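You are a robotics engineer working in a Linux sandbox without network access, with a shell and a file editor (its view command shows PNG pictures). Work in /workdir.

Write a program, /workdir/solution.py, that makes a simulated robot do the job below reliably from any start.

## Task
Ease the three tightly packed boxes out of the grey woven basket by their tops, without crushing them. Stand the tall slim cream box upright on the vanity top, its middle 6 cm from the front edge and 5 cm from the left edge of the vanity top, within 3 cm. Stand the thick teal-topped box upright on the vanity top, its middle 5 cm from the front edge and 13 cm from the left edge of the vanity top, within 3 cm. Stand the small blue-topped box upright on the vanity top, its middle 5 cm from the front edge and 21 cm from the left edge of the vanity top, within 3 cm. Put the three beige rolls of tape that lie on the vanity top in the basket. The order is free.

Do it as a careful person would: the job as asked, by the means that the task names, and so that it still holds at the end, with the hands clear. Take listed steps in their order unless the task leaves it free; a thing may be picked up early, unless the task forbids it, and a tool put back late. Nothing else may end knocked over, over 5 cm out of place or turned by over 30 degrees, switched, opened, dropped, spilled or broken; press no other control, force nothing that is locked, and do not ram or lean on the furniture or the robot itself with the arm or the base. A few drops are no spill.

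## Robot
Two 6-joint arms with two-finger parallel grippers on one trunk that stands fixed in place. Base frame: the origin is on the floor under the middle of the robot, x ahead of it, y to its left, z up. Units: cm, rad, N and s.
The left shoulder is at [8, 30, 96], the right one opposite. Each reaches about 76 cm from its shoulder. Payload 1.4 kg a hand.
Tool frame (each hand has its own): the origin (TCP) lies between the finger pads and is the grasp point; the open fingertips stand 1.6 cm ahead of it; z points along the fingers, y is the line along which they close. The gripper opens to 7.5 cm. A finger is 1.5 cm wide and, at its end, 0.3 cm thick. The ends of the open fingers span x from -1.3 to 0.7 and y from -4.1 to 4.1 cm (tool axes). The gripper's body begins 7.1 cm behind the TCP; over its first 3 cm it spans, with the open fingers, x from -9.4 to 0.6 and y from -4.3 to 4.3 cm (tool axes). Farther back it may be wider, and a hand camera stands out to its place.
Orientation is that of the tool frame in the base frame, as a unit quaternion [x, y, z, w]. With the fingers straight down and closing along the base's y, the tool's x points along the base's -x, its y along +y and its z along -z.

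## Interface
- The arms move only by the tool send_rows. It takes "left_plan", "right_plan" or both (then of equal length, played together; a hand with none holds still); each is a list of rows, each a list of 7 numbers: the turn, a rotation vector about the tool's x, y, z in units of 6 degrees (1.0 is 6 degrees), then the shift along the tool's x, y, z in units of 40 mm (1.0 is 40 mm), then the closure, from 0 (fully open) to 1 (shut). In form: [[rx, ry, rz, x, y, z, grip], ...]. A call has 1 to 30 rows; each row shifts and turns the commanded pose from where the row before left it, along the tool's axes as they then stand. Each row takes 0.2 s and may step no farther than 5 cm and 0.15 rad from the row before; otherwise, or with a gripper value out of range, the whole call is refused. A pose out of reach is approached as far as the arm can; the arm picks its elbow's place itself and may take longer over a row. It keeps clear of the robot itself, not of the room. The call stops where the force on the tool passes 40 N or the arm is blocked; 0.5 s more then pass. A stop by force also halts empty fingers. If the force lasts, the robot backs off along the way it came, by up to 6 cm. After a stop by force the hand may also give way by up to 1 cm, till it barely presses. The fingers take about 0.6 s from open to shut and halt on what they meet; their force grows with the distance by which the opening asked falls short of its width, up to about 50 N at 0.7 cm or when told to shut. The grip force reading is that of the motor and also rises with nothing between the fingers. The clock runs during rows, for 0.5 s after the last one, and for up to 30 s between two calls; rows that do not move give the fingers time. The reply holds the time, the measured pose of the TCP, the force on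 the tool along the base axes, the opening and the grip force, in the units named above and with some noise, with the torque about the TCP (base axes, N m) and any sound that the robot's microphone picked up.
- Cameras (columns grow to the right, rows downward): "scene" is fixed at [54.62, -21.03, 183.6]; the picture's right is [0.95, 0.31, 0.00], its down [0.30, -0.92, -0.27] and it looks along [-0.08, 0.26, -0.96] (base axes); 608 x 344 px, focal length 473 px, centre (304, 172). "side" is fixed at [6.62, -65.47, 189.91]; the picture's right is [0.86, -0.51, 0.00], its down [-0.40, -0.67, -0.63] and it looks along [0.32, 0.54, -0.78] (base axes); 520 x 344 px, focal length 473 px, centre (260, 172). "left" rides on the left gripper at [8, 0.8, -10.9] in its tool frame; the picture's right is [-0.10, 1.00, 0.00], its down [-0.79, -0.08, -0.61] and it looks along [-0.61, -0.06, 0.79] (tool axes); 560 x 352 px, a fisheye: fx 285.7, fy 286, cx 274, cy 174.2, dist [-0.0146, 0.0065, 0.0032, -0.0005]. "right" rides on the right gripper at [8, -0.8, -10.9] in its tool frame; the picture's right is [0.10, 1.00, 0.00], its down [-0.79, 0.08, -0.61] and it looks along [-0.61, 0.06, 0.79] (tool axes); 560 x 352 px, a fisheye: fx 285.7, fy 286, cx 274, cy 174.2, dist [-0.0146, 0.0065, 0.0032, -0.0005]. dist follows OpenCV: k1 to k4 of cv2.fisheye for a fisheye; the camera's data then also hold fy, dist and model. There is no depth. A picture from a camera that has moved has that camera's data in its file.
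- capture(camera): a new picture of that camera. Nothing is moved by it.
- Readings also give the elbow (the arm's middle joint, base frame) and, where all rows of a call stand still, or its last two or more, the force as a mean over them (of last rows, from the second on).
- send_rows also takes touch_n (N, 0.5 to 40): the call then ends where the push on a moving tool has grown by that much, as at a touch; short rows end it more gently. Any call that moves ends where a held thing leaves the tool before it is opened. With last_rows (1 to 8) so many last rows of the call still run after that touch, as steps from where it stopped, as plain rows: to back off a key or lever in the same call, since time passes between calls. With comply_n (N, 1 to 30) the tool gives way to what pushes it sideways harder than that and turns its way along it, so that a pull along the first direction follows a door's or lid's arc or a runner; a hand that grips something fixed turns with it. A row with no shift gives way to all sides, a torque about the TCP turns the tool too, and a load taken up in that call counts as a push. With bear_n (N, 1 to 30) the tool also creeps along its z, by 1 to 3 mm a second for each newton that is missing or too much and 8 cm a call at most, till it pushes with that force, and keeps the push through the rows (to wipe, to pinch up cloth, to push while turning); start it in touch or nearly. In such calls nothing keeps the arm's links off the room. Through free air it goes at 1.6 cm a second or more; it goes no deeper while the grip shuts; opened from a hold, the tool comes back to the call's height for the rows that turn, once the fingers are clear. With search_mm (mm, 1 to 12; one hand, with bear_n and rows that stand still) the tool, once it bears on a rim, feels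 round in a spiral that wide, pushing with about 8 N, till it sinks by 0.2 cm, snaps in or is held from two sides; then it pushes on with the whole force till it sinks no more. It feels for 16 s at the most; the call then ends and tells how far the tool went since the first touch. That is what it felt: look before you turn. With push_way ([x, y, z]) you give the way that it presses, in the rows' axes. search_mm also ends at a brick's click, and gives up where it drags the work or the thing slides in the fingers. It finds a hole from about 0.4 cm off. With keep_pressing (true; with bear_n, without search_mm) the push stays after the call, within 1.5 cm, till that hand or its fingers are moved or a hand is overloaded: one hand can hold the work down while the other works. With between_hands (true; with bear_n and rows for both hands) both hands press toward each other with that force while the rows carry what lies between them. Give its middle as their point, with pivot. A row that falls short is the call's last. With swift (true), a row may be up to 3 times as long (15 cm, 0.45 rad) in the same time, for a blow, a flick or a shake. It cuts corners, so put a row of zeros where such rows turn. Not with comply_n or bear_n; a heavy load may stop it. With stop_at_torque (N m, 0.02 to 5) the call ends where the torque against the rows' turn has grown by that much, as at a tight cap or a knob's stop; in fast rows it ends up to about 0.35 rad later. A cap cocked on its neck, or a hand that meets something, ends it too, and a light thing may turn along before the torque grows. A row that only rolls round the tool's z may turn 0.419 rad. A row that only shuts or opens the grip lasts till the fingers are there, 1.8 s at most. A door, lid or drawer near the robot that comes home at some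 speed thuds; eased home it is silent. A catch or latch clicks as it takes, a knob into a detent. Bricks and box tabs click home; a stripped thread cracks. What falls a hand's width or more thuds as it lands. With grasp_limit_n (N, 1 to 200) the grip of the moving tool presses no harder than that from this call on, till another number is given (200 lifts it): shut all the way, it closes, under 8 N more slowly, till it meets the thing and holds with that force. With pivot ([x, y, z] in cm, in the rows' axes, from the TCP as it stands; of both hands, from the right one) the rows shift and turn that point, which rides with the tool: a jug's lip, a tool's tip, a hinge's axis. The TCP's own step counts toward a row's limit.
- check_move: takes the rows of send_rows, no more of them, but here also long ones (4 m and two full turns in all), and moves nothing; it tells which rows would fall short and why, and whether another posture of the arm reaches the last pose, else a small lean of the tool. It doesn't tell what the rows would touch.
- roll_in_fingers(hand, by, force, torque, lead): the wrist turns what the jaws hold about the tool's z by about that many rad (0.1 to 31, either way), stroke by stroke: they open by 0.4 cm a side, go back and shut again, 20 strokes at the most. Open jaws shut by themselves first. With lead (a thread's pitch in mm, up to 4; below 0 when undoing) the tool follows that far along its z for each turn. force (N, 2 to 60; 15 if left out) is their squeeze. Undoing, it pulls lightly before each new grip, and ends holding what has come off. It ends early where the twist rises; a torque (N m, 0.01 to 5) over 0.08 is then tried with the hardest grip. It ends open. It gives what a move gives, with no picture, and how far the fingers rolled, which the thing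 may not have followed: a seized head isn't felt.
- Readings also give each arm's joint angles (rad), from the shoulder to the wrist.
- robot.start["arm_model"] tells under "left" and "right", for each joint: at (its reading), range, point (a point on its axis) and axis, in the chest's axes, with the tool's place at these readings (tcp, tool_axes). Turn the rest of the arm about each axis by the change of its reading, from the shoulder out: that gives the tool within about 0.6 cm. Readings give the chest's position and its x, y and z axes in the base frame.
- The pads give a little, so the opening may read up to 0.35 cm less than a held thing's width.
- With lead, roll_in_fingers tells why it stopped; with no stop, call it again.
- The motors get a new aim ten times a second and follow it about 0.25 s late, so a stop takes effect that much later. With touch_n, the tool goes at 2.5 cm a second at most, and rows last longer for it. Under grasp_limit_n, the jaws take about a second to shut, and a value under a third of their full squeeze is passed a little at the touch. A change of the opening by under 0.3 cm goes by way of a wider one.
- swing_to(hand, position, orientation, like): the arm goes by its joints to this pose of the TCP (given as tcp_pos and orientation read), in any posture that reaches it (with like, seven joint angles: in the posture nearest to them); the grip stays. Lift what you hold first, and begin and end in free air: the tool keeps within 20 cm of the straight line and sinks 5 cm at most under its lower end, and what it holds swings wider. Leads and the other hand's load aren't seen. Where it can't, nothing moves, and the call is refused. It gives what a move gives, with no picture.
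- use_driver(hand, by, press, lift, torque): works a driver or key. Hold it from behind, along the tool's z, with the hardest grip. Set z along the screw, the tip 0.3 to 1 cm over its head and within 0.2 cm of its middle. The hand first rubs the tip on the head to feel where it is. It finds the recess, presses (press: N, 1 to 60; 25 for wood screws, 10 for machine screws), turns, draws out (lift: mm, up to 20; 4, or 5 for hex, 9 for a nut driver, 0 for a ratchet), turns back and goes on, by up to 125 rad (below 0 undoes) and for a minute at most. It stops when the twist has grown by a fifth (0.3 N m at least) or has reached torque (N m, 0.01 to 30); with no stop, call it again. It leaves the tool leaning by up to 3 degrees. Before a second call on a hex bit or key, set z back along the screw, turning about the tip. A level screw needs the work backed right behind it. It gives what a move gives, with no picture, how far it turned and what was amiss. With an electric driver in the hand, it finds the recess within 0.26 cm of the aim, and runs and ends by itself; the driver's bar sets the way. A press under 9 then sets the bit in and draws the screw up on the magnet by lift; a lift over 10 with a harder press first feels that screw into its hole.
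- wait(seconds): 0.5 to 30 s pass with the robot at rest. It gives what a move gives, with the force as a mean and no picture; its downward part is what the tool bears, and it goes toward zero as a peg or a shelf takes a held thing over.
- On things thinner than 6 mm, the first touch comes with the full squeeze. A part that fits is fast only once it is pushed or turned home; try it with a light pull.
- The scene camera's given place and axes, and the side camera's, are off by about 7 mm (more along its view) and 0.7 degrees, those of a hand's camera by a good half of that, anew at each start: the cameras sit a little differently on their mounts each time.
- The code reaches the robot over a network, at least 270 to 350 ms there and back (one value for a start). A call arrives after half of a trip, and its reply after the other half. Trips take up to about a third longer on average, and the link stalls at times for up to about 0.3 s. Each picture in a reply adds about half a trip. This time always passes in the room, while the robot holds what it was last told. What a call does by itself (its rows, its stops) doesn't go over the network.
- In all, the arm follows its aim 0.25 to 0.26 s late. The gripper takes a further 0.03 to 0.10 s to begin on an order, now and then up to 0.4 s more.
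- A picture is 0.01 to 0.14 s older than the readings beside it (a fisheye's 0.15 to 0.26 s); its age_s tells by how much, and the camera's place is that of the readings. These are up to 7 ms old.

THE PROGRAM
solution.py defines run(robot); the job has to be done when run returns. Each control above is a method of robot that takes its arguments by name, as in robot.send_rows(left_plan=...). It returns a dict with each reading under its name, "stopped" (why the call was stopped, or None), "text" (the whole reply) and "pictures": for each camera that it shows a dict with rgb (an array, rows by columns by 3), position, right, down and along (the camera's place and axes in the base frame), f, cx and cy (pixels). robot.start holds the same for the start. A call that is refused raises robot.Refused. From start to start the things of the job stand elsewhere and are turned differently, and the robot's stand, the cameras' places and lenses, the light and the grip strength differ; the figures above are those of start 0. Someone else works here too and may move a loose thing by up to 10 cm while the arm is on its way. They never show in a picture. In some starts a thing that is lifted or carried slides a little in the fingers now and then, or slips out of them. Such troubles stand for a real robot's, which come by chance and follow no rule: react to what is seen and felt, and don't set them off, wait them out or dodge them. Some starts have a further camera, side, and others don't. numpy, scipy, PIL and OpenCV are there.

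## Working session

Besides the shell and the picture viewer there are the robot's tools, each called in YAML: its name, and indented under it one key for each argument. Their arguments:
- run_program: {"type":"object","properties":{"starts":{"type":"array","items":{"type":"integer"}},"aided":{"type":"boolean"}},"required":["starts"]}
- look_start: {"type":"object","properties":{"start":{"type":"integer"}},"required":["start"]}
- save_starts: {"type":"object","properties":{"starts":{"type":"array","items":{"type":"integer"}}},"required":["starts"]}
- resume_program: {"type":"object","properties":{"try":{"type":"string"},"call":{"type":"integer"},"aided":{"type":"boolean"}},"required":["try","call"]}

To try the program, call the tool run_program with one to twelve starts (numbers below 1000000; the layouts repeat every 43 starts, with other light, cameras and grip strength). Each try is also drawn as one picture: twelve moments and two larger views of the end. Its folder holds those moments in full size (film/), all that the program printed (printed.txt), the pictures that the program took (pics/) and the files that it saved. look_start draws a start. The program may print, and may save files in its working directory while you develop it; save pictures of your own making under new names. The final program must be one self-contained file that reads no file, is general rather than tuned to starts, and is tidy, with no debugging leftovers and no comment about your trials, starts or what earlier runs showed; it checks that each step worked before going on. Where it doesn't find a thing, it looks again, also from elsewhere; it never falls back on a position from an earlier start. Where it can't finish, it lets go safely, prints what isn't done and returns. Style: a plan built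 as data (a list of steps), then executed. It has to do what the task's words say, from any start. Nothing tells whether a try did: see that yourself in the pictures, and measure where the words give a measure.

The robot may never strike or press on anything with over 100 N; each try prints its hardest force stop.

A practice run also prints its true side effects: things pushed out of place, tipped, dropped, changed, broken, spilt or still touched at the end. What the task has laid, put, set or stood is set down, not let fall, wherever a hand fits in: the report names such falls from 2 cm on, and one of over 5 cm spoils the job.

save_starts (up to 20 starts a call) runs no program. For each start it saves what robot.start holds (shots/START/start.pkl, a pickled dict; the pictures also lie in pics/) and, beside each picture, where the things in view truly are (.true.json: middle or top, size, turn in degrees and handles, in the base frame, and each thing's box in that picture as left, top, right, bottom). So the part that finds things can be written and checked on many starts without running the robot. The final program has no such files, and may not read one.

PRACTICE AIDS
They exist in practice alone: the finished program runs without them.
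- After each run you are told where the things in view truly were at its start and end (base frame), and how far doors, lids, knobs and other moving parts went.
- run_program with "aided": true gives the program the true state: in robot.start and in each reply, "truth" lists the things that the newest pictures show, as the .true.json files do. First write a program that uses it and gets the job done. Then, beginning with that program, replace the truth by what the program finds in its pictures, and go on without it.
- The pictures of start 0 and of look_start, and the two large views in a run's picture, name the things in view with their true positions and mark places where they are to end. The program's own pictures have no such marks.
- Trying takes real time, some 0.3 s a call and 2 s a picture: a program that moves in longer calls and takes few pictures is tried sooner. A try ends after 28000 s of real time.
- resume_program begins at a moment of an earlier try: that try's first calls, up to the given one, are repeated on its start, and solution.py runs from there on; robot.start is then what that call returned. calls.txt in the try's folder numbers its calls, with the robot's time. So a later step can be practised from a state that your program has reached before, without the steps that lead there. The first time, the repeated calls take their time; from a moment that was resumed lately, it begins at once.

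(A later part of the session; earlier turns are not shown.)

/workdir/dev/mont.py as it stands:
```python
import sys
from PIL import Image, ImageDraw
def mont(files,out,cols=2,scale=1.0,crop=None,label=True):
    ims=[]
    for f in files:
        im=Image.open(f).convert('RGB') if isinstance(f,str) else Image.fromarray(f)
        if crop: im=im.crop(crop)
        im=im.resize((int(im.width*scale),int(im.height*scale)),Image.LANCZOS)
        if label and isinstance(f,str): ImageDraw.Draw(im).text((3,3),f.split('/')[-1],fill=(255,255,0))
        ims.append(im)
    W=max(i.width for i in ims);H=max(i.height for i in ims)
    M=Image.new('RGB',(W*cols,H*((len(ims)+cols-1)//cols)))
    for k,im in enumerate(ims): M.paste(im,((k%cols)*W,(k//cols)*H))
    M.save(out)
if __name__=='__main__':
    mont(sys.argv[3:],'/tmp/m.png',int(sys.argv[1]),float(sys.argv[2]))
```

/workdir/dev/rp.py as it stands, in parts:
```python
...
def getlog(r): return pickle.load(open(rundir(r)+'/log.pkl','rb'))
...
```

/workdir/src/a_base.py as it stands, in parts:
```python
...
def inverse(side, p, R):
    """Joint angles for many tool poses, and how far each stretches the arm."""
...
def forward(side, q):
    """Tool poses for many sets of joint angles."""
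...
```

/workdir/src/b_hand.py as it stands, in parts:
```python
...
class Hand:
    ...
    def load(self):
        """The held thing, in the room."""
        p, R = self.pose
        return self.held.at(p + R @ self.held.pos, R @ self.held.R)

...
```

run_program:
  starts: [168,178,184,190,196,202,207,211]
  aided: true

```text
start 168: the program ran to its end; ended at 349 s after 210 calls; force stops 0; side effects: none; picture: runs/033_start168/film.png
truly, at the start (base frame, cm): scent refill box middle [67.2, 11.2, 94.5], turned 0.0 degrees; vanity top left end top [66.0, 18.5, 85.0], turned -90.0 degrees; cotton buds box middle [67.2, 15.6, 92.8], turned 0.0 degrees; gauze box middle [67.2, 8.3, 90.3], turned 0.0 degrees; plaster tape roll middle [60.5, 2.5, 85.8], turned -90.0 degrees; woven basket middle [67.2, 12.5, 89.4], turned -90.0 degrees; plaster tape roll middle [54.7, 1.5, 85.8], turned -90.0 degrees; plaster tape roll middle [54.6, -7.4, 85.8], turned -162.0 degrees; hand cream sachet middle [65.0, -55.0, 85.2], turned -90.0 degrees; squeezed toothpaste tube middle [56.9, -64.0, 85.9], turned -90.0 degrees; hand brush middle [45.2, 58.2, 74.8], turned -90.0 degrees; candle glass middle [59.8, 45.8, 111.7], turned -90.0 degrees; room spray bottle middle [60.4, 33.3, 117.9], turned -160.0 degrees; dustpan middle [48.2, 58.2, 73.6], turned -90.0 degrees; squeezed toothpaste tube cap middle [63.8, -64.0, 86.7], turned -90.0 degrees; first aid tin middle [56.2, 56.8, 111.1], turned -90.0 degrees
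truly, at the end (base frame, cm): scent refill box middle [57.0, 25.2, 94.1], turned 14.0 degrees; cotton buds box middle [56.0, 17.6, 92.4], turned 5.0 degrees; gauze box middle [56.6, 10.0, 89.9], turned 1.0 degrees; plaster tape roll middle [65.8, 11.4, 87.8], turned -82.0 degrees; woven basket middle [66.2, 12.5, 89.4], turned -90.0 degrees; plaster tape roll middle [70.3, 12.3, 87.8], turned -93.0 degrees; plaster tape roll middle [65.6, 10.8, 86.2], turned -130.0 degrees; room spray bottle middle [60.4, 33.3, 117.9], turned -160.0 degrees; spray trigger middle [59.5, 35.8, 123.8], turned to -0.0 degrees (shut 0.0, open 22.0); squeezed toothpaste tube middle [56.9, -64.0, 85.9], turned -90.0 degrees; candle glass middle [59.8, 45.8, 111.7], turned -90.0 degrees; hand cream sachet middle [65.0, -55.0, 85.2], turned -90.0 degrees; squeezed toothpaste tube cap middle [63.8, -64.0, 86.7], turned -90.0 degrees
truly, parts that move: spray trigger turns from 0 (shut) to 22 (open) degrees: -0 at the start, -0 to -0 on the way, -0 at the end; soap dispenser pump slides from 0 (shut) to 14 (open) mm: -0 at the start, -0 to -0 on the way, -0 at the end; first aid tin lid turns from 0 (shut) to 100 (open) degrees: -0 at the start, -0 to -0 on the way, -0 at the end; heater stop valve turns from 0 (shut) to 90 (open) degrees: 90 at the start, 90 to 90 on the way, 90 at the end; basin tap lever turns from 0 (shut) to 25 (open) degrees: -0 at the start, -0 to -0 on the way, -0 at the end; left vanity door turns from 0 (shut) to 88 (open) degrees: 0 at the start, 0 to 0 on the way, 0 at the end; basin tap heat collar turns from 45 (shut) to -45 (open) degrees: 0 at the start, 0 to 0 on the way, 0 at the end

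start 178: the program ran to its end; ended at 326 s after 206 calls; force stops 0; side effects: none; picture: runs/033_start178/film.png
truly, at the start (base frame, cm): scent refill box middle [72.2, 7.6, 94.5], turned 0.0 degrees; vanity top left end top [71.0, 13.5, 85.0], turned -90.0 degrees; cotton buds box middle [72.2, 12.0, 92.8], turned 0.0 degrees; gauze box middle [72.2, 4.7, 90.3], turned 0.0 degrees; plaster tape roll middle [65.5, -1.1, 85.8], turned -90.0 degrees; woven basket middle [72.2, 8.9, 89.4], turned -90.0 degrees; plaster tape roll middle [59.7, -2.1, 85.8], turned -90.0 degrees; plaster tape roll middle [59.7, -8.1, 85.8], turned -90.0 degrees; hand brush middle [50.2, 53.2, 74.8], turned -90.0 degrees; dustpan middle [53.2, 53.2, 73.6], turned -90.0 degrees; candle glass middle [64.8, 40.8, 111.7], turned -90.0 degrees; hand cream sachet middle [70.0, -60.0, 85.2], turned -90.0 degrees; first aid tin middle [61.2, 51.8, 111.1], turned -90.0 degrees; room spray bottle middle [65.4, 28.3, 117.9], turned -160.0 degrees
truly, at the end (base frame, cm): scent refill box middle [62.4, 20.9, 94.1], turned 12.0 degrees; vanity top left end top [71.0, 13.5, 85.0], turned -90.0 degrees; cotton buds box middle [61.5, 13.5, 92.4], turned 4.0 degrees; gauze box middle [61.9, 5.6, 89.9], turned -2.0 degrees; plaster tape roll middle [70.3, 7.5, 91.0], turned -89.0 degrees; woven basket middle [71.8, 9.0, 89.4], turned -90.0 degrees; plaster tape roll middle [69.0, 6.6, 87.8], turned -75.0 degrees; plaster tape roll middle [71.9, 7.7, 87.8], turned -74.0 degrees; room spray bottle middle [65.4, 28.3, 117.9], turned -160.0 degrees; spray trigger middle [64.5, 30.8, 123.8], turned to -0.0 degrees (shut 0.0, open 22.0); candle glass middle [64.8, 40.8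, 111.7], turned -90.0 degrees
truly, parts that move: spray trigger turns from 0 (shut) to 22 (open) degrees: -0 at the start, -0 to -0 on the way, -0 at the end; soap dispenser pump slides from 0 (shut) to 14 (open) mm: -0 at the start, -0 to -0 on the way, -0 at the end; first aid tin lid turns from 0 (shut) to 100 (open) degrees: -0 at the start, -0 to -0 on the way, -0 at the end; green purge knob turns from 0 (shut) to 90 (open) degrees: 0 at the start, 0 to 0 on the way, 0 at the end; heater stop valve turns from 0 (shut) to 90 (open) degrees: 90 at the start, 90 to 90 on the way, 90 at the end; basin tap lever turns from 0 (shut) to 25 (open) degrees: -0 at the start, -0 to -0 on the way, -0 at the end; left vanity door turns from 0 (shut) to 88 (open) degrees: 0 at the start, 0 to 0 on the way, 0 at the end; basin tap heat collar turns from 45 (shut) to -45 (open) degrees: 0 at the start, 0 to 0 on the way, 0 at the end

start 184: the program ran to its end; ended at 341 s after 214 calls; force stops 0; side effects: none; picture: runs/033_start184/film.png
truly, at the start (base frame, cm): scent refill box middle [72.2, 1.2, 94.5], turned 0.0 degrees; vanity top left end top [71.0, 8.5, 85.0], turned -90.0 degrees; cotton buds box middle [72.2, 5.6, 92.8], turned 0.0 degrees; gauze box middle [72.2, -1.7, 90.3], turned 0.0 degrees; plaster tape roll middle [65.5, -7.5, 85.8], turned -90.0 degrees; woven basket middle [72.2, 2.5, 89.4], turned -90.0 degrees; plaster tape roll middle [59.7, -8.5, 85.8], turned -90.0 degrees; plaster tape roll middle [59.0, -16.2, 85.8], turned -180.0 degrees; hand brush middle [50.2, 48.2, 74.8], turned -90.0 degrees; dustpan middle [53.2, 48.2, 73.6], turned -90.0 degrees; candle glass middle [64.8, 35.8, 111.7], turned -90.0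 degrees; first aid tin middle [61.2, 46.8, 111.1], turned -90.0 degrees; room spray bottle middle [65.4, 23.3, 117.9], turned -160.0 degrees
truly, at the end (base frame, cm): scent refill box middle [62.3, 15.7, 94.1], turned 12.0 degrees; vanity top left end top [71.0, 8.5, 85.0], turned -90.0 degrees; cotton buds box middle [61.5, 8.2, 92.4], turned 2.0 degrees; gauze box middle [61.8, 0.5, 89.9], turned -2.0 degrees; plaster tape roll middle [69.4, -0.5, 88.7], turned -70.0 degrees; woven basket middle [71.9, 2.7, 89.4], turned -90.0 degrees; plaster tape roll middle [73.5, 1.2, 86.2], turned -98.0 degrees; plaster tape roll middle [69.7, 1.6, 87.3], turned -112.0 degrees; room spray bottle middle [65.4, 23.3, 117.9], turned -160.0 degrees; spray trigger middle [64.5, 25.8, 123.8], turned to -0.0 degrees (shut 0.0, open 22.0); candle glass middle [64.8, 35.8, 111.7], turned -90.0 degrees
truly, parts that move: spray trigger turns from 0 (shut) to 22 (open) degrees: -0 at the start, -0 to -0 on the way, -0 at the end; soap dispenser pump slides from 0 (shut) to 14 (open) mm: -0 at the start, -0 to -0 on the way, -0 at the end; first aid tin lid turns from 0 (shut) to 100 (open) degrees: -0 at the start, -0 to -0 on the way, -0 at the end; heater stop valve turns from 0 (shut) to 90 (open) degrees: 90 at the start, 90 to 90 on the way, 90 at the end; green purge knob turns from 0 (shut) to 90 (open) degrees: 0 at the start, 0 to 0 on the way, 0 at the end; left vanity door turns from 0 (shut) to 88 (open) degrees: 0 at the start, 0 to 0 on the way, 0 at the end; basin tap lever turns from 0 (shut) to 25 (open) degrees: -0 at the start, -0 to -0 on the way, -0 at the end; basin tap heat collar turns from 45 (shut) to -45 (open) degrees: 0 at the start, 0 to 0 on the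 way, 0 at the end

start 190: the program ran to its end; ended at 377 s after 249 calls; force stops 1, the hardest at 40 N; side effects: none; picture: runs/033_start190/film.png
truly, at the start (base frame, cm): scent refill box middle [72.2, 12.7, 94.5], turned 0.0 degrees; vanity top left end top [71.0, 18.5, 85.0], turned -90.0 degrees; cotton buds box middle [72.2, 17.1, 92.8], turned 0.0 degrees; gauze box middle [72.2, 9.8, 90.3], turned 0.0 degrees; plaster tape roll middle [65.5, 4.0, 85.8], turned -90.0 degrees; woven basket middle [72.2, 14.0, 89.4], turned -90.0 degrees; plaster tape roll middle [59.7, 3.0, 85.8], turned -90.0 degrees; plaster tape roll middle [60.9, -3.9, 85.8], turned -1.0 degrees; hand cream sachet middle [70.0, -55.0, 85.2], turned -90.0 degrees; hand brush middle [50.2, 58.2, 74.8], turned -90.0 degrees; squeezed toothpaste tube middle [61.9, -64.0, 85.9], turned -90.0 degrees; dustpan middle [53.2, 58.2, 73.6], turned -90.0 degrees; candle glass middle [64.8, 45.8, 111.7], turned -90.0 degrees; room spray bottle middle [65.4, 33.3, 117.9], turned -160.0 degrees
truly, at the end (base frame, cm): scent refill box middle [62.2, 26.0, 94.1], turned 13.0 degrees; vanity top left end top [71.0, 18.5, 85.0], turned -90.0 degrees; cotton buds box middle [61.8, 18.6, 92.4], turned 4.0 degrees; gauze box middle [61.9, 10.7, 89.9], turned 0.0 degrees; plaster tape roll middle [70.9, 11.8, 87.8], turned -89.0 degrees; woven basket middle [72.4, 13.3, 89.4], turned -88.0 degrees; plaster tape roll middle [71.6, 12.5, 86.2], turned -36.0 degrees; plaster tape roll middle [73.9, 15.3, 87.8], turned -44.0 degrees; room spray bottle middle [65.4, 33.3, 117.9], turned -160.0 degrees; spray trigger middle [64.5, 35.8, 123.8], turned to -0.0 degrees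 (shut 0.0, open 22.0); candle glass middle [64.8, 45.8, 111.7], turned -90.0 degrees; squeezed toothpaste tube middle [61.9, -64.0, 85.9], turned -90.0 degrees
truly, parts that move: spray trigger turns from 0 (shut) to 22 (open) degrees: -0 at the start, -0 to -0 on the way, -0 at the end; soap dispenser pump slides from 0 (shut) to 14 (open) mm: -0 at the start, -0 to -0 on the way, -0 at the end; heater stop valve turns from 0 (shut) to 90 (open) degrees: 90 at the start, 90 to 90 on the way, 90 at the end; first aid tin lid turns from 0 (shut) to 100 (open) degrees: -0 at the start, -0 to -0 on the way, -0 at the end; green purge knob turns from 0 (shut) to 90 (open) degrees: 0 at the start, 0 to 0 on the way, 0 at the end; basin tap lever turns from 0 (shut) to 25 (open) degrees: -0 at the start, -0 to -0 on the way, -0 at the end; basin tap heat collar turns from 45 (shut) to -45 (open) degrees: 0 at the start, 0 to 0 on the way, 0 at the end; left vanity door turns from 0 (shut) to 88 (open) degrees: 0 at the start, 0 to 0 on the way, 0 at the end
put roll 1 of 3 in the basket: a move was stopped: stopped in row 1 (left hand): the force on the tool passed its limit at 40 N (the readings are from after the stop); the commanded pose is now the measured one

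start 196: the program ran to its end; ended at 373 s after 221 calls; force stops 0; side effects: none; picture: runs/033_start196/film.png
truly, at the start (base frame, cm): scent refill box middle [67.2, -2.9, 94.5], turned 0.0 degrees; vanity top left end top [66.0, 3.5, 85.0], turned -90.0 degrees; cotton buds box middle [67.2, 1.5, 92.8], turned 0.0 degrees; gauze box middle [67.2, -5.8, 90.3], turned 0.0 degrees; plaster tape roll middle [60.5, -11.6, 85.8], turned -90.0 degrees; woven basket middle [67.2, -1.6, 89.4], turned -90.0 degrees; plaster tape roll middle [54.7, -12.6, 85.8], turned -90.0 degrees; plaster tape roll middle [55.5, -21.0, 85.8], turned 84.0 degrees; hand brush middle [45.2, 43.2, 74.8], turned -90.0 degrees; dustpan middle [48.2, 43.2, 73.6], turned -90.0 degrees; first aid tin middle [56.2, 41.8, 111.1], turned -90.0 degrees; candle glass middle [59.8, 30.8, 111.7], turned -90.0 degrees; room spray bottle middle [60.4, 18.3, 117.9], turned -160.0 degrees
truly, at the end (base frame, cm): scent refill box middle [57.1, 10.5, 94.1], turned 13.0 degrees; cotton buds box middle [56.7, 2.8, 92.4], turned 5.0 degrees; gauze box middle [56.3, -5.0, 89.9], turned -1.0 degrees; plaster tape roll middle [67.2, -1.0, 89.4], turned -66.0 degrees; woven basket middle [66.8, -1.1, 89.4], turned -91.0 degrees; plaster tape roll middle [67.2, -1.9, 86.2], turned -65.0 degrees; plaster tape roll middle [68.0, -1.8, 87.8], turned 135.0 degrees; first aid tin middle [56.2, 41.8, 111.1], turned -90.0 degrees; candle glass middle [59.8, 30.8, 111.7], turned -90.0 degrees; first aid tin lid middle [56.2, 41.8, 115.5], turned to -0.0 degrees (shut 0.0, open 100.0); room spray bottle middle [60.4, 18.3, 117.9], turned -160.0 degrees; hand brush middle [45.2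, 43.2, 74.8], turned -90.0 degrees; toothpaste box middle [58.4, 51.4, 113.0], turned -87.0 degrees; spray trigger middle [59.5, 20.8, 123.8], turned to -0.0 degrees (shut 0.0, open 22.0); dustpan middle [48.2, 43.2, 73.6], turned -90.0 degrees; eucalyptus lotion bottle middle [66.5, 40.2, 115.9], turned -70.0 degrees
truly, parts that move: spray trigger turns from 0 (shut) to 22 (open) degrees: -0 at the start, -0 to -0 on the way, -0 at the end; soap dispenser pump slides from 0 (shut) to 14 (open) mm: -0 at the start, -0 to -0 on the way, -0 at the end; heater stop valve turns from 0 (shut) to 90 (open) degrees: 90 at the start, 90 to 90 on the way, 90 at the end; first aid tin lid turns from 0 (shut) to 100 (open) degrees: -0 at the start, -0 to -0 on the way, -0 at the end; green purge knob turns from 0 (shut) to 90 (open) degrees: 0 at the start, 0 to 0 on the way, 0 at the end; left vanity door turns from 0 (shut) to 88 (open) degrees: 0 at the start, 0 to 0 on the way, 0 at the end

start 202: the program ran to its end; ended at 359 s after 207 calls; force stops 0; side effects: none; picture: runs/033_start202/film.png
truly, at the start (base frame, cm): scent refill box middle [72.2, 12.6, 94.5], turned 0.0 degrees; vanity top left end top [71.0, 18.5, 85.0], turned -90.0 degrees; cotton buds box middle [72.2, 17.0, 92.8], turned 0.0 degrees; gauze box middle [72.2, 9.7, 90.3], turned 0.0 degrees; plaster tape roll middle [65.5, 3.9, 85.8], turned -90.0 degrees; woven basket middle [72.2, 13.9, 89.4], turned -90.0 degrees; plaster tape roll middle [59.7, 2.9, 85.8], turned -90.0 degrees; plaster tape roll middle [59.7, -3.1, 85.8], turned -90.0 degrees; hand cream sachet middle [70.0, -55.0, 85.2], turned -90.0 degrees; hand brush middle [50.2, 58.2, 74.8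], turned -90.0 degrees; squeezed toothpaste tube middle [61.9, -64.0, 85.9], turned -90.0 degrees; dustpan middle [53.2, 58.2, 73.6], turned -90.0 degrees; candle glass middle [64.8, 45.8, 111.7], turned -90.0 degrees; room spray bottle middle [65.4, 33.3, 117.9], turned -160.0 degrees
truly, at the end (base frame, cm): scent refill box middle [62.7, 25.5, 94.1], turned 12.0 degrees; vanity top left end top [71.0, 18.5, 85.0], turned -90.0 degrees; cotton buds box middle [61.7, 18.1, 92.4], turned 4.0 degrees; gauze box middle [61.9, 10.5, 89.9], turned -1.0 degrees; plaster tape roll middle [75.6, 16.1, 87.8], turned -96.0 degrees; woven basket middle [71.8, 14.0, 89.4], turned -90.0 degrees; plaster tape roll middle [69.6, 17.0, 86.2], turned -172.0 degrees; plaster tape roll middle [71.8, 10.5, 87.8], turned -135.0 degrees; room spray bottle middle [65.4, 33.3, 117.9], turned -160.0 degrees; spray trigger middle [64.5, 35.8, 123.8], turned to -0.0 degrees (shut 0.0, open 22.0); candle glass middle [64.8, 45.8, 111.7], turned -90.0 degrees; squeezed toothpaste tube middle [61.9, -64.0, 85.9], turned -90.0 degrees
truly, parts that move: spray trigger turns from 0 (shut) to 22 (open) degrees: -0 at the start, -0 to -0 on the way, -0 at the end; soap dispenser pump slides from 0 (shut) to 14 (open) mm: -0 at the start, -0 to -0 on the way, -0 at the end; first aid tin lid turns from 0 (shut) to 100 (open) degrees: -0 at the start, -0 to -0 on the way, -0 at the end; green purge knob turns from 0 (shut) to 90 (open) degrees: 0 at the start, 0 to 0 on the way, 0 at the end; heater stop valve turns from 0 (shut) to 90 (open) degrees: 90 at the start, 90 to 90 on the way, 90 at the end; basin tap lever turns from 0 (shut) to 25 (open) degrees: -0 at the start, -0 to -0 on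 the way, -0 at the end; left vanity door turns from 0 (shut) to 88 (open) degrees: 0 at the start, 0 to 0 on the way, 0 at the end

start 207: the program ran to its end; ended at 436 s after 278 calls; force stops 0; side effects: none; picture: runs/033_start207/film.png
truly, at the start (base frame, cm): scent refill box middle [62.2, 2.7, 94.5], turned 0.0 degrees; vanity top left end top [61.0, 8.5, 85.0], turned -90.0 degrees; cotton buds box middle [62.2, 7.1, 92.8], turned 0.0 degrees; gauze box middle [62.2, -0.2, 90.3], turned 0.0 degrees; plaster tape roll middle [55.5, -6.0, 85.8], turned -90.0 degrees; woven basket middle [62.2, 4.0, 89.4], turned -90.0 degrees; plaster tape roll middle [49.7, -7.0, 85.8], turned -90.0 degrees; plaster tape roll middle [49.7, -17.4, 85.8], turned -9.0 degrees; hand brush middle [40.2, 48.2, 74.8], turned -90.0 degrees; dustpan middle [43.2, 48.2, 73.6], turned -90.0 degrees; hand cream sachet middle [60.0, -65.0, 85.2], turned -90.0 degrees; candle glass middle [54.8, 35.8, 111.7], turned -90.0 degrees; first aid tin middle [51.2, 46.8, 111.1], turned -90.0 degrees
truly, at the end (base frame, cm): scent refill box middle [52.1, 15.1, 94.1], turned 13.0 degrees; vanity top left end top [61.0, 8.5, 85.0], turned -90.0 degrees; cotton buds box middle [51.4, 7.8, 92.4], turned 5.0 degrees; gauze box middle [51.5, 0.0, 89.9], turned -1.0 degrees; plaster tape roll middle [61.3, 4.1, 88.8], turned -53.0 degrees; woven basket middle [61.7, 4.4, 89.4], turned -90.0 degrees; plaster tape roll middle [60.5, 2.2, 86.2], turned -70.0 degrees; plaster tape roll middle [64.1, 5.4, 87.0], turned 61.0 degrees; candle glass middle [54.8, 35.8, 111.7], turned -90.0 degrees; first aid tin middle [51.2, 46.8, 111.1], turned -90.0 degrees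; room spray bottle middle [55.4, 23.3, 117.9], turned -160.0 degrees; first aid tin lid middle [51.2, 46.8, 115.5], turned to -0.0 degrees (shut 0.0, open 100.0); spray trigger middle [54.5, 25.8, 123.8], turned to -0.0 degrees (shut 0.0, open 22.0); toothpaste box middle [53.4, 56.4, 113.0], turned -87.0 degrees; eucalyptus lotion bottle middle [61.5, 45.2, 115.9], turned -70.0 degrees; hand brush middle [40.2, 48.2, 74.8], turned -90.0 degrees
truly, parts that move: first aid tin lid turns from 0 (shut) to 100 (open) degrees: -0 at the start, -0 to -0 on the way, -0 at the end; spray trigger turns from 0 (shut) to 22 (open) degrees: -0 at the start, -0 to -0 on the way, -0 at the end; soap dispenser pump slides from 0 (shut) to 14 (open) mm: -0 at the start, -0 to -0 on the way, -0 at the end; heater stop valve turns from 0 (shut) to 90 (open) degrees: 90 at the start, 90 to 90 on the way, 90 at the end
put roll 1 of 3 in the basket: the roll 2 does not show in the basket
put roll 3 of 3 in the basket: there is no roll to be seen that a hand can bring to the basket
put roll 3 of 3 in the basket: there is no roll to be seen that a hand can bring to the basket
put roll 3 of 3 in the basket: there is no roll to be seen that a hand can bring to the basket
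put roll 3 of 3 in the basket: there is no roll to be seen that a hand can bring to the basket
put roll 3 of 3 in the basket: there is no roll to be seen that a hand can bring to the basket
put roll 3 of 3 in the basket: there is no roll to be seen that a hand can bring to the basket
not done: put roll 3 of 3 in the basket

start 211: the program ran to its end; ended at 332 s after 195 calls; force stops 0; side effects: none; picture: runs/033_start211/film.png
truly, at the start (base frame, cm): scent refill box middle [67.2, 11.2, 94.5], turned 0.0 degrees; vanity top left end top [66.0, 18.5, 85.0], turned -90.0 degrees; cotton buds box middle [67.2, 15.6, 92.8], turned 0.0 degrees; gauze box middle [67.2, 8.3, 90.3], turned 0.0 degrees; plaster tape roll middle [60.5, 2.5, 85.8], turned -90.0 degrees; woven basket middle [67.2, 12.5, 89.4], turned -90.0 degrees; plaster tape roll middle [54.7, 1.5, 85.8], turned -90.0 degrees; plaster tape roll middle [54.6, -7.4, 85.8], turned -162.0 degrees; hand cream sachet middle [65.0, -55.0, 85.2], turned -90.0 degrees; squeezed toothpaste tube middle [56.9, -64.0, 85.9], turned -90.0 degrees; hand brush middle [45.2, 58.2, 74.8], turned -90.0 degrees; candle glass middle [59.8, 45.8, 111.7], turned -90.0 degrees; room spray bottle middle [60.4, 33.3, 117.9], turned -160.0 degrees; dustpan middle [48.2, 58.2, 73.6], turned -90.0 degrees; squeezed toothpaste tube cap middle [63.8, -64.0, 86.7], turned -90.0 degrees; first aid tin middle [56.2, 56.8, 111.1], turned -90.0 degrees
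truly, at the end (base frame, cm): scent refill box middle [56.8, 25.1, 94.1], turned 14.0 degrees; vanity top left end top [66.0, 18.5, 85.0], turned -90.0 degrees; cotton buds box middle [56.4, 17.8, 92.4], turned 7.0 degrees; gauze box middle [56.8, 10.0, 89.9], turned 2.0 degrees; plaster tape roll middle [69.3, 16.0, 87.5], turned -67.0 degrees; woven basket middle [66.9, 12.5, 89.4], turned -90.0 degrees; plaster tape roll middle [68.0, 13.5, 87.4], turned -44.0 degrees; plaster tape roll middle [66.7, 10.7, 86.2], turned -136.0 degrees; room spray bottle middle [60.4, 33.3, 117.9], turned -160.0 degrees; spray trigger middle [59.5, 35.8, 123.8], turned to -0.0 degrees (shut 0.0, open 22.0); squeezed toothpaste tube middle [56.9, -64.0, 85.9], turned -90.0 degrees; candle glass middle [59.8, 45.8, 111.7], turned -90.0 degrees; hand cream sachet middle [65.0, -55.0, 85.2], turned -90.0 degrees; squeezed toothpaste tube cap middle [63.8, -64.0, 86.7], turned -90.0 degrees
truly, parts that move: spray trigger turns from 0 (shut) to 22 (open) degrees: -0 at the start, -0 to -0 on the way, -0 at the end; first aid tin lid turns from 0 (shut) to 100 (open) degrees: -0 at the start, -0 to -0 on the way, -0 at the end; soap dispenser pump slides from 0 (shut) to 14 (open) mm: -0 at the start, -0 to -0 on the way, -0 at the end; basin tap lever turns from 0 (shut) to 25 (open) degrees: -0 at the start, -0 to -0 on the way, -0 at the end; left vanity door turns from 0 (shut) to 88 (open) degrees: 0 at the start, 0 to 0 on the way, 0 at the end; basin tap heat collar turns from 45 (shut) to -45 (open) degrees: 0 at the start, 0 to 0 on the way, 0 at the end
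```

```bash
cd /workdir && awk '/== stow_roll/{n++} n==1' runs/033_start190/log.txt | grep -v "fixed" | cut -c1-190; echo; awk '/== stow_roll/{n++} n==1' runs/033_start207/log.txt | cut -c1-170 | tail -22
```

```text
== stow_roll t173
  plan_drop left [-1.6 -2.2 94.8] az 25 tilt 66
  plan_roll left roll 1 [66.1 5.5 85.8] 0.48 [20 60]
  plan_roll left roll 2 [61.5 -2.4 85.8] 1.04 [-35  40]
  plan_roll left roll 3 [60.3 4.5 85.8] 0.79 [-15  75]
   TROUBLE in plan_drop the hand cannot get to the basket
== use left t173
  plan_roll left roll 2 [61.5 -2.4 85.8] 1.04 [-35  40]
  look#51 t183 at [58.1 0.6 94.3] err [1.0 2.8 -1.9] [3.2 4.0 -0.9]  bt:0.65 r1:0.70 r2:0.63 r3:0.71 be:0.70
  look#52 t186 at [58.8 -0.2 93.9] err [1.0 2.9 -1.8] [3.1 3.9 -1.1]  bt:0.55 r1:0.69 r2:0.66 r3:0.74 be:0.71
  look#53 t188 at [60.4 -1.3 89.8] err [0.9 3.0 -1.8] [3.0 3.8 -1.0]  bt:0.50 r1:0.68 r2:0.65 r3:0.69 be:0.59
  look#54 t194 at [61.0 -2.1 86.7] err [0.6 3.0 -1.9] [3.1 3.9 -1.0]  bt:0.59 r1:0.62 r2:0.54 r3:0.67 be:0.22
  look#55 t199 at [61.2 -2.2 86.7] err [0.6 3.1 -1.8] [2.8 3.7 -0.9]  bt:0.59 r1:0.60 r2:0.55 r3:0.69
    move [61.4 -2.4 87.0] left [-0.66 0.17 -1.68] gap 6.91 {'speed': 1.0}
  look#56 t204 at [61.0 -2.1 87.0] err [0.3 3.4 -2.0] [3.0 3.9 -0.7]  bt:0.59 r1:0.60 r2:0.57 r3:0.66 be:0.37
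   STOP 206.4 stopped in row 1 (left hand): the force on the tool passed its limit at 40 N (the readings are from after the stop); the
   TROUBLE in move a move was stopped: stopped in row 1 (left hand): the force on the tool passed its limit at 40 N (the readings are from after the stop); the commanded pose is now the meas
   TROUBLE in close_in a move was stopped: stopped in row 1 (left hand): the force on the tool passed its limit at 40 N (the readings are from after the stop); the commanded pose is now the 
   TROUBLE in stow_roll a move was stopped: stopped in row 1 (left hand): the force on the tool passed its limit at 40 N (the readings are from after the stop); the commanded pose is now the
== recover t206
== overview t208
  look#59 t215 at [46.3 12.9 107.4] err [0.7 1.9 -1.4] [2.9 4.8 -1.0]  bt:0.41 r1:0.64 r2:0.64 r3:0.67 cm:0.68 tl:0.78 be:0.81

      ~roll [61.8, 3.2, 96.1] 3
    load 0.60 depth 1.7 tilt -2 off[-0.1 -0.2 0.1] 0.1s
  look#52 t217 at [60.7 2.4 97.0] err [-0.9 -0.8 -0.6] [2.3 3.6 -0.6]  bt:0.50 cm:0.61 tl:0.73 be:0.76
  look#53 fixed  bt:0.27 cm:0.61 tl:0.78 be:0.44
  plan_drop right [-0.5 -1.9 93.7] az 50 tilt 54
== overview t231
      ~roll [60.5, 2.2, 86.2] 0
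  look#55 fixed  bt:0.26 cm:0.61 tl:0.76
  look#55 fixed  r1:0.54 r3:0.67 cm:0.71 tl:0.64
    route slow 1.8s 1
  look#56 t240 at [35.2 -4.6 107.6] err [-1.0 -0.4 -0.5] [1.9 2.7 -1.5]  bt:0.30 r1:0.56 r3:0.55 cm:0.74 tl:0.70 be:0.70
    seek roll 2 0.34 [49.2 16.8 87.6] 48
  look#58 fixed  bt:0.51 r1:0.75 r3:0.65 cm:0.59 tl:0.74 be:0.57
  look#58 fixed  bt:0.42 r1:0.72 r3:0.68 cm:0.65 tl:0.59 be:0.66
   TROUBLE in stow_roll the roll 2 does not show in the basket
== recover t240
== overview t245
  look#60 fixed  bt:0.53 r1:0.74 r3:0.65 cm:0.59 tl:0.76 be:0.60
  look#60 fixed  bt:0.43 r1:0.73 r3:0.68 cm:0.68 tl:0.66 be:0.66
  look#61 t250 at [35.1 -4.6 106.9] err [-1.1 -0.3 -0.5] [1.9 2.6 -1.3]  bt:0.30 r1:0.56 r3:0.60 cm:0.73 tl:0.71 be:0.70 r2:0.60[-10.7 14.5]
  look#63 fixed  bt:0.53 r1:0.74 r3:0.65 cm:0.59 tl:0.74 be:0.58
  look#63 fixed  bt:0.43 r1:0.72 r3:0.68 cm:0.66 tl:0.60 be:0.66
```

```bash
cd /workdir && python dev/rp.py 033_start190 53 54 55 56 && grep -n -E " (19[0-9]|20[0-9])\.[0-9] s" runs/033_start190/calls.txt | head -30; python - <<'EOF'
import sys; sys.path.insert(0,'/workdir/dev')
from rp import *
M=pickle.load(open('/workdir/runs/033_start190/moves.pkl','rb'))
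i=[k for k,m in enumerate(M) if np.linalg.norm(m['left'])>1.6 and m['k'].get('speed')==1.0 and not m['held']]
print(i)
for m in M[i[0]-14:i[0]+4]:
    print(m['left'],'cmd-goal',np.degrees(m['cmd']-m['goal']),'end-goal',np.degrees(m['end']-m['goal']),'sag',np.degrees(m['sag']))
Lg=getlog('033_start190')
for k in (51,53,54,55,56,57): print(k,[x['centre'] for x in Lg[k]['truth'] if 'tape' in x['name']])
EOF
```

```text
132:132 190.7 s send_rows
133:133 191.8 s send_rows
134:134 192.9 s send_rows
135:135 193.8 s send_rows
136:136 194.1 s capture
137:137 196.0 s send_rows
138:138 197.0 s send_rows
139:139 198.0 s send_rows
140:140 199.0 s send_rows
141:141 199.3 s capture
142:142 200.9 s send_rows
143:143 201.9 s send_rows
144:144 203.0 s send_rows
145:145 204.0 s send_rows
146:146 204.3 s capture
147:147 206.4 s send_rows
148:148 208.3 s send_rows
149:149 208.6 s capture
150:150 209.1 s capture
[75, 117]
[-0.03 -0.09 -0.1 ] cmd-goal [ 0.08 -0.13  0.15  0.13  0.09  0.06] end-goal [-0.08 -0.08  0.03 -0.13  0.03 -0.17] sag [ 0.08 -0.13  0.15  0.13  0.09  0.06]
[ 0.09 -0.03  0.02] cmd-goal [ 0.29 -0.89  0.62  0.49  0.45  0.33] end-goal [-0.04 -0.23  0.2   0.18 -0.28 -0.19] sag [ 0.09 -0.06  0.09  0.08  0.17  0.12]
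[ 0.06  0.02 -0.01] cmd-goal [ 0.24  0.7  -0.38  0.44 -0.19 -0.15] end-goal [-0.03  0.07 -0.22  0.32 -0.23  0.19] sag [ 0.1  -0.08  0.16 -0.02  0.24  0.06]
[-0.06 -0.15 -0.02] cmd-goal [ 0.31  0.68 -0.31  0.34  0.6   0.33] end-goal [-0.06 -0.23  0.42 -0.27  0.29 -0.11] sag [ 0.12 -0.01  0.03  0.06  0.16  0.1 ]
[-0.18 -0.12 -0.  ] cmd-goal [ 0.29  0.75 -0.44 -0.3   0.14  0.37] end-goal [-0.19  0.47 -0.91  0.47 -0.13 -0.34] sag [ 0.17 -0.15  0.3  -0.08  0.2   0.2 ]
[-0.15  0.14 -0.1 ] cmd-goal [ 0.38  0.61 -0.17  0.28  0.56  0.47] end-goal [ 0.07  0.37 -0.72 -0.05  0.17  0.07] sag [ 0.15 -0.26  0.52 -0.06  0.15  0.18]
[-0.02 -0.19  0.2 ] cmd-goal [-0.06 -1.02  0.99  0.24 -0.21 -0.09] end-goal [-0.13  0.07  0.14  0.08  0.09 -0.11] sag [ 0.19 -0.28  0.48 -0.09  0.12  0.21]
[-0.1   0.26 -0.78] cmd-goal [ 0.4  -1.04  0.01 -0.45 -0.24  0.48] end-goal [ 0.1  -0.53 -0.19 -0.3  -0.12  0.16] sag [ 0.16 -0.12  0.54  0.    0.16  0.17]
[-0.01 -0.22  0.27] cmd-goal [-0.05  0.64  1.01  0.36  0.52 -0.1 ] end-goal [-0.2   0.29 -0.21  0.4  -0.13 -0.1 ] sag [ 0.22 -0.21  0.6  -0.12  0.2   0.2 ]
[-0.04  0.15 -0.55] cmd-goal [ 0.28  0.55  0.13  0.24  0.11 -0.07] end-goal [ 0.11 -0.78  0.69 -0.66  0.11  0.18] sag [0.19 0.03 0.39 0.08 0.16 0.14]
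[ 0.06 -0.05  0.1 ] cmd-goal [-0.02  0.79 -0.08  0.44 -0.2  -0.13] end-goal [ 0.03 -0.17  0.46 -0.12  0.2   0.17] sag [0.18 0.08 0.25 0.12 0.1  0.09]
[ 0.05 -0.01  0.29] cmd-goal [ 0.07  0.84 -0.22  0.48 -0.26 -0.18] end-goal [ 0.    0.44 -0.42  0.35 -0.07  0.  ] sag [ 0.18 -0.06  0.38  0.01  0.12  0.09]
[ 0.15 -0.02  0.54] cmd-goal [ 0.18 -0.82  0.85 -0.35  0.48  0.07] end-goal [ 0.09  0.72 -0.62  0.68  0.12  0.04] sag [ 0.15 -0.27  0.57 -0.19  0.09  0.08]
[0.13 0.03 0.04] cmd-goal [ 0.26  0.49  0.1   0.17  0.05 -0.19] end-goal [ 0.08 -0.9   1.88 -1.01 -0.05 -0.15] sag [ 0.13 -0.    0.    0.11  0.1   0.12]
[-0.66  0.17 -1.68] cmd-goal [-0.08  0.76 -0.47  0.47  0.41  0.39] end-goal [-0.2  -0.54 -1.38 -0.56 -0.05  0.06] sag [0.19 0.16 0.42 0.28 0.12 0.1 ]
[0.22 0.03 0.56] cmd-goal [ 0.4   0.92  0.89  0.64  0.26 -0.02] end-goal [ 0.16  1.3  -1.84  1.54  0.11 -0.04] sag [ 0.14 -0.23  0.97 -0.18  0.09  0.11]
[ 0.09 -0.07 -0.21] cmd-goal [-0.07 -0.99  1.44 -0.54 -0.27  0.29] end-goal [-0.07 -0.21 -0.15  0.52 -0.22  0.04] sag [ 0.16 -0.17  1.01 -0.34  0.15  0.1 ]
[ 0.21  0.07 -0.74] cmd-goal [ 0.06 -0.93  1.48 -0.7   0.02  0.01] end-goal [ 0.17 -0.76 -0.15  0.63  0.06  0.11] sag [ 0.11  0.06  1.06 -0.53  0.13  0.07]
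51 [[65.5, 4.0, 85.8], [59.7, 3.0, 85.8], [60.9, -3.9, 85.8]]
53 [[65.5, 4.0, 85.8], [59.7, 3.0, 85.8], [60.9, -3.9, 85.8]]
54 [[65.5, 4.0, 85.8], [59.7, 3.0, 85.8], [60.9, -3.9, 85.8]]
55 [[65.5, 4.0, 85.8], [59.7, 3.0, 85.8], [60.9, -3.9, 85.8]]
56 [[65.5, 4.0, 85.8], [59.7, 3.0, 85.8], [60.9, -3.9, 85.8]]
57 [[65.5, 4.0, 85.8], [59.7, 3.0, 85.8], [60.9, -3.9, 85.8]]
```

View /tmp/m.png

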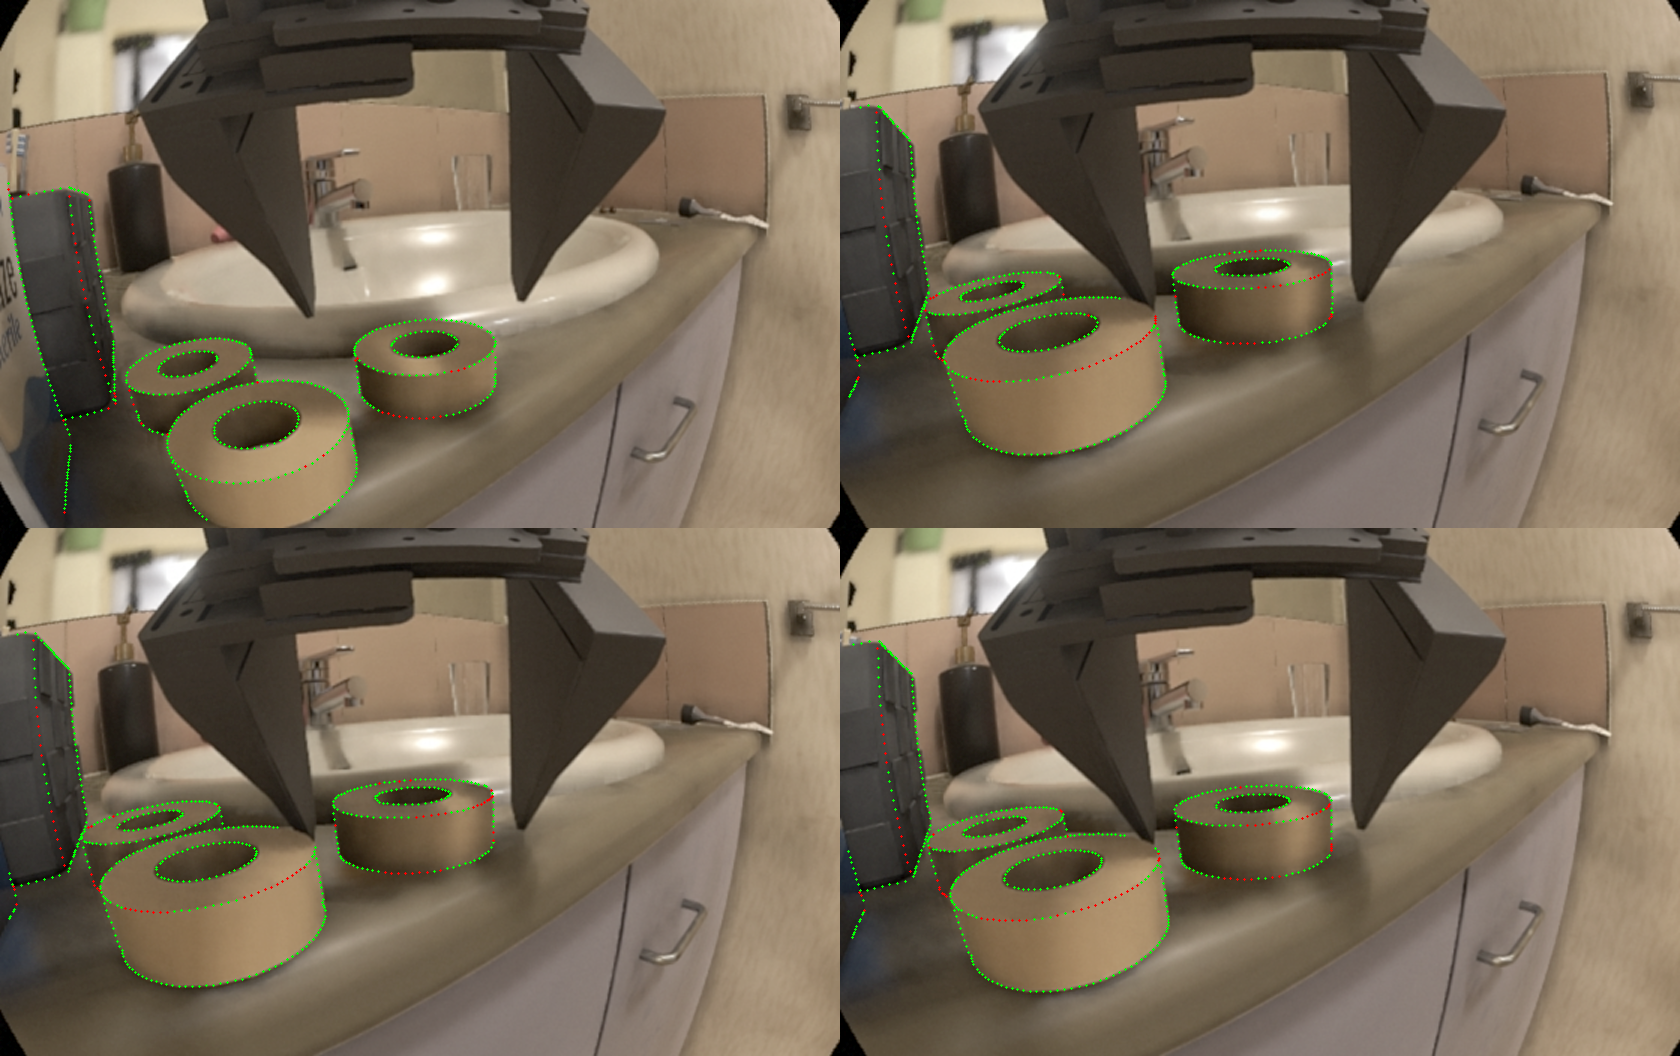

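```bash
cd /workdir && cat > /tmp/t57.py <<'EOF'
import sys; sys.path.insert(0,'/workdir/dev')
from rp import *
rows=[]
for r in sorted(glob.glob('/workdir/runs/0[23][0389]_start*')):
    try: M=pickle.load(open(r+'/moves.pkl','rb'))
    except Exception: continue
    for m in M:
        if m['held'] or m['k'].get('free') is False or 'goal' not in m: continue
        p0,pg,pe=[forward(m['side'],m[k][None])[0][0] for k in ('q0','goal','end')]
        st=inverse(m['side'],*forward(m['side'],m['goal'][None]))[1][0]
        dq=np.degrees(m['goal']-m['q0'])
        rows.append([np.linalg.norm(pg-p0),st,abs(dq[2]),m['left'][2],np.hypot(*m['left'][:2]),pg[2],np.degrees(m['goal'][2])])
a=np.array(rows); print(len(a))
for lo,hi in ((0,1.0),(1.0,6),(6,99)):
  print('moves of',lo,hi)
  for s0,s1 in ((0,44),(44,48),(48,49.5),(49.5,50.2),(50.2,53)):
    b=a[(a[:,0]>=lo)&(a[:,0]<hi)&(a[:,1]>=s0)&(a[:,1]<s1)]
    if len(b): print('  stretch',s0,s1,'n',len(b),'|z| p50/90/99',np.percentile(abs(b[:,3]),[50,90,99]),'below p99 %.2f'%np.percentile(b[:,3],99),'xy',np.percentile(b[:,4],[50,90,99]))
b=a[(a[:,0]<1)&(a[:,1]>49.5)]
for d0,d1 in ((0,.15),(.15,.3),(.3,.6),(.6,1.2),(1.2,9)):
    c=b[(b[:,2]>=d0)&(b[:,2]<d1)]; print('elbow change',d0,d1,len(c),np.percentile(abs(c[:,3]),[50,90,99]))
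EOF
python /tmp/t57.py
```

```text
Traceback (most recent call last):
  File "/tmp/t57.py", line 9, in <module>
    p0,pg,pe=[forward(m['side'],m[k][None])[0][0] for k in ('q0','goal','end')]
                      ~^^^^^^^^
KeyError: 'side'
```

```bash
cd /workdir && sed -i "s/'goal' not in m/'side' not in m/" /tmp/t57.py && python /tmp/t57.py
```

```text
1373
moves of 0 1.0
  stretch 0 44 n 183 |z| p50/90/99 [0.11 0.27 0.43] below p99 0.33 xy [0.1  0.2  0.29]
  stretch 44 48 n 153 |z| p50/90/99 [0.11 0.31 0.47] below p99 0.36 xy [0.1  0.19 0.27]
  stretch 48 49.5 n 24 |z| p50/90/99 [0.14 0.22 0.36] below p99 0.36 xy [0.16 0.25 0.34]
  stretch 49.5 50.2 n 2 |z| p50/90/99 [0.03 0.04 0.05] below p99 0.00 xy [0.1  0.12 0.13]
  stretch 50.2 53 n 28 |z| p50/90/99 [0.18 0.62 1.52] below p99 0.93 xy [0.17 0.28 0.58]
moves of 1.0 6
  stretch 0 44 n 358 |z| p50/90/99 [0.12 0.29 0.49] below p99 0.34 xy [0.1  0.2  0.29]
  stretch 44 48 n 98 |z| p50/90/99 [0.13 0.28 0.43] below p99 0.34 xy [0.11 0.22 0.28]
  stretch 48 49.5 n 18 |z| p50/90/99 [0.09 0.23 0.65] below p99 0.21 xy [0.1  0.17 0.21]
  stretch 49.5 50.2 n 37 |z| p50/90/99 [0.35 0.88 1.2 ] below p99 1.15 xy [0.1  0.19 0.22]
  stretch 50.2 53 n 65 |z| p50/90/99 [0.51 1.26 1.71] below p99 1.47 xy [0.1  0.2  0.36]
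moves of 6 99
  stretch 0 44 n 260 |z| p50/90/99 [0.15 0.35 0.58] below p99 0.58 xy [0.13 0.26 0.39]
  stretch 44 48 n 112 |z| p50/90/99 [0.2  0.41 0.71] below p99 0.38 xy [0.14 0.22 0.42]
  stretch 48 49.5 n 26 |z| p50/90/99 [0.15 0.45 0.7 ] below p99 0.33 xy [0.16 0.31 0.42]
  stretch 49.5 50.2 n 5 |z| p50/90/99 [0.16 0.21 0.21] below p99 0.21 xy [0.09 0.17 0.2 ]
  stretch 50.2 53 n 4 |z| p50/90/99 [0.17 0.33 0.36] below p99 0.23 xy [0.12 0.26 0.31]
elbow change 0 0.15 5 [0.1  0.54 0.76]
elbow change 0.15 0.3 4 [0.19 0.31 0.33]
elbow change 0.3 0.6 9 [0.21 0.37 0.52]
elbow change 0.6 1.2 6 [0.1  0.18 0.2 ]
elbow change 1.2 9 6 [0.38 1.38 1.65]
```

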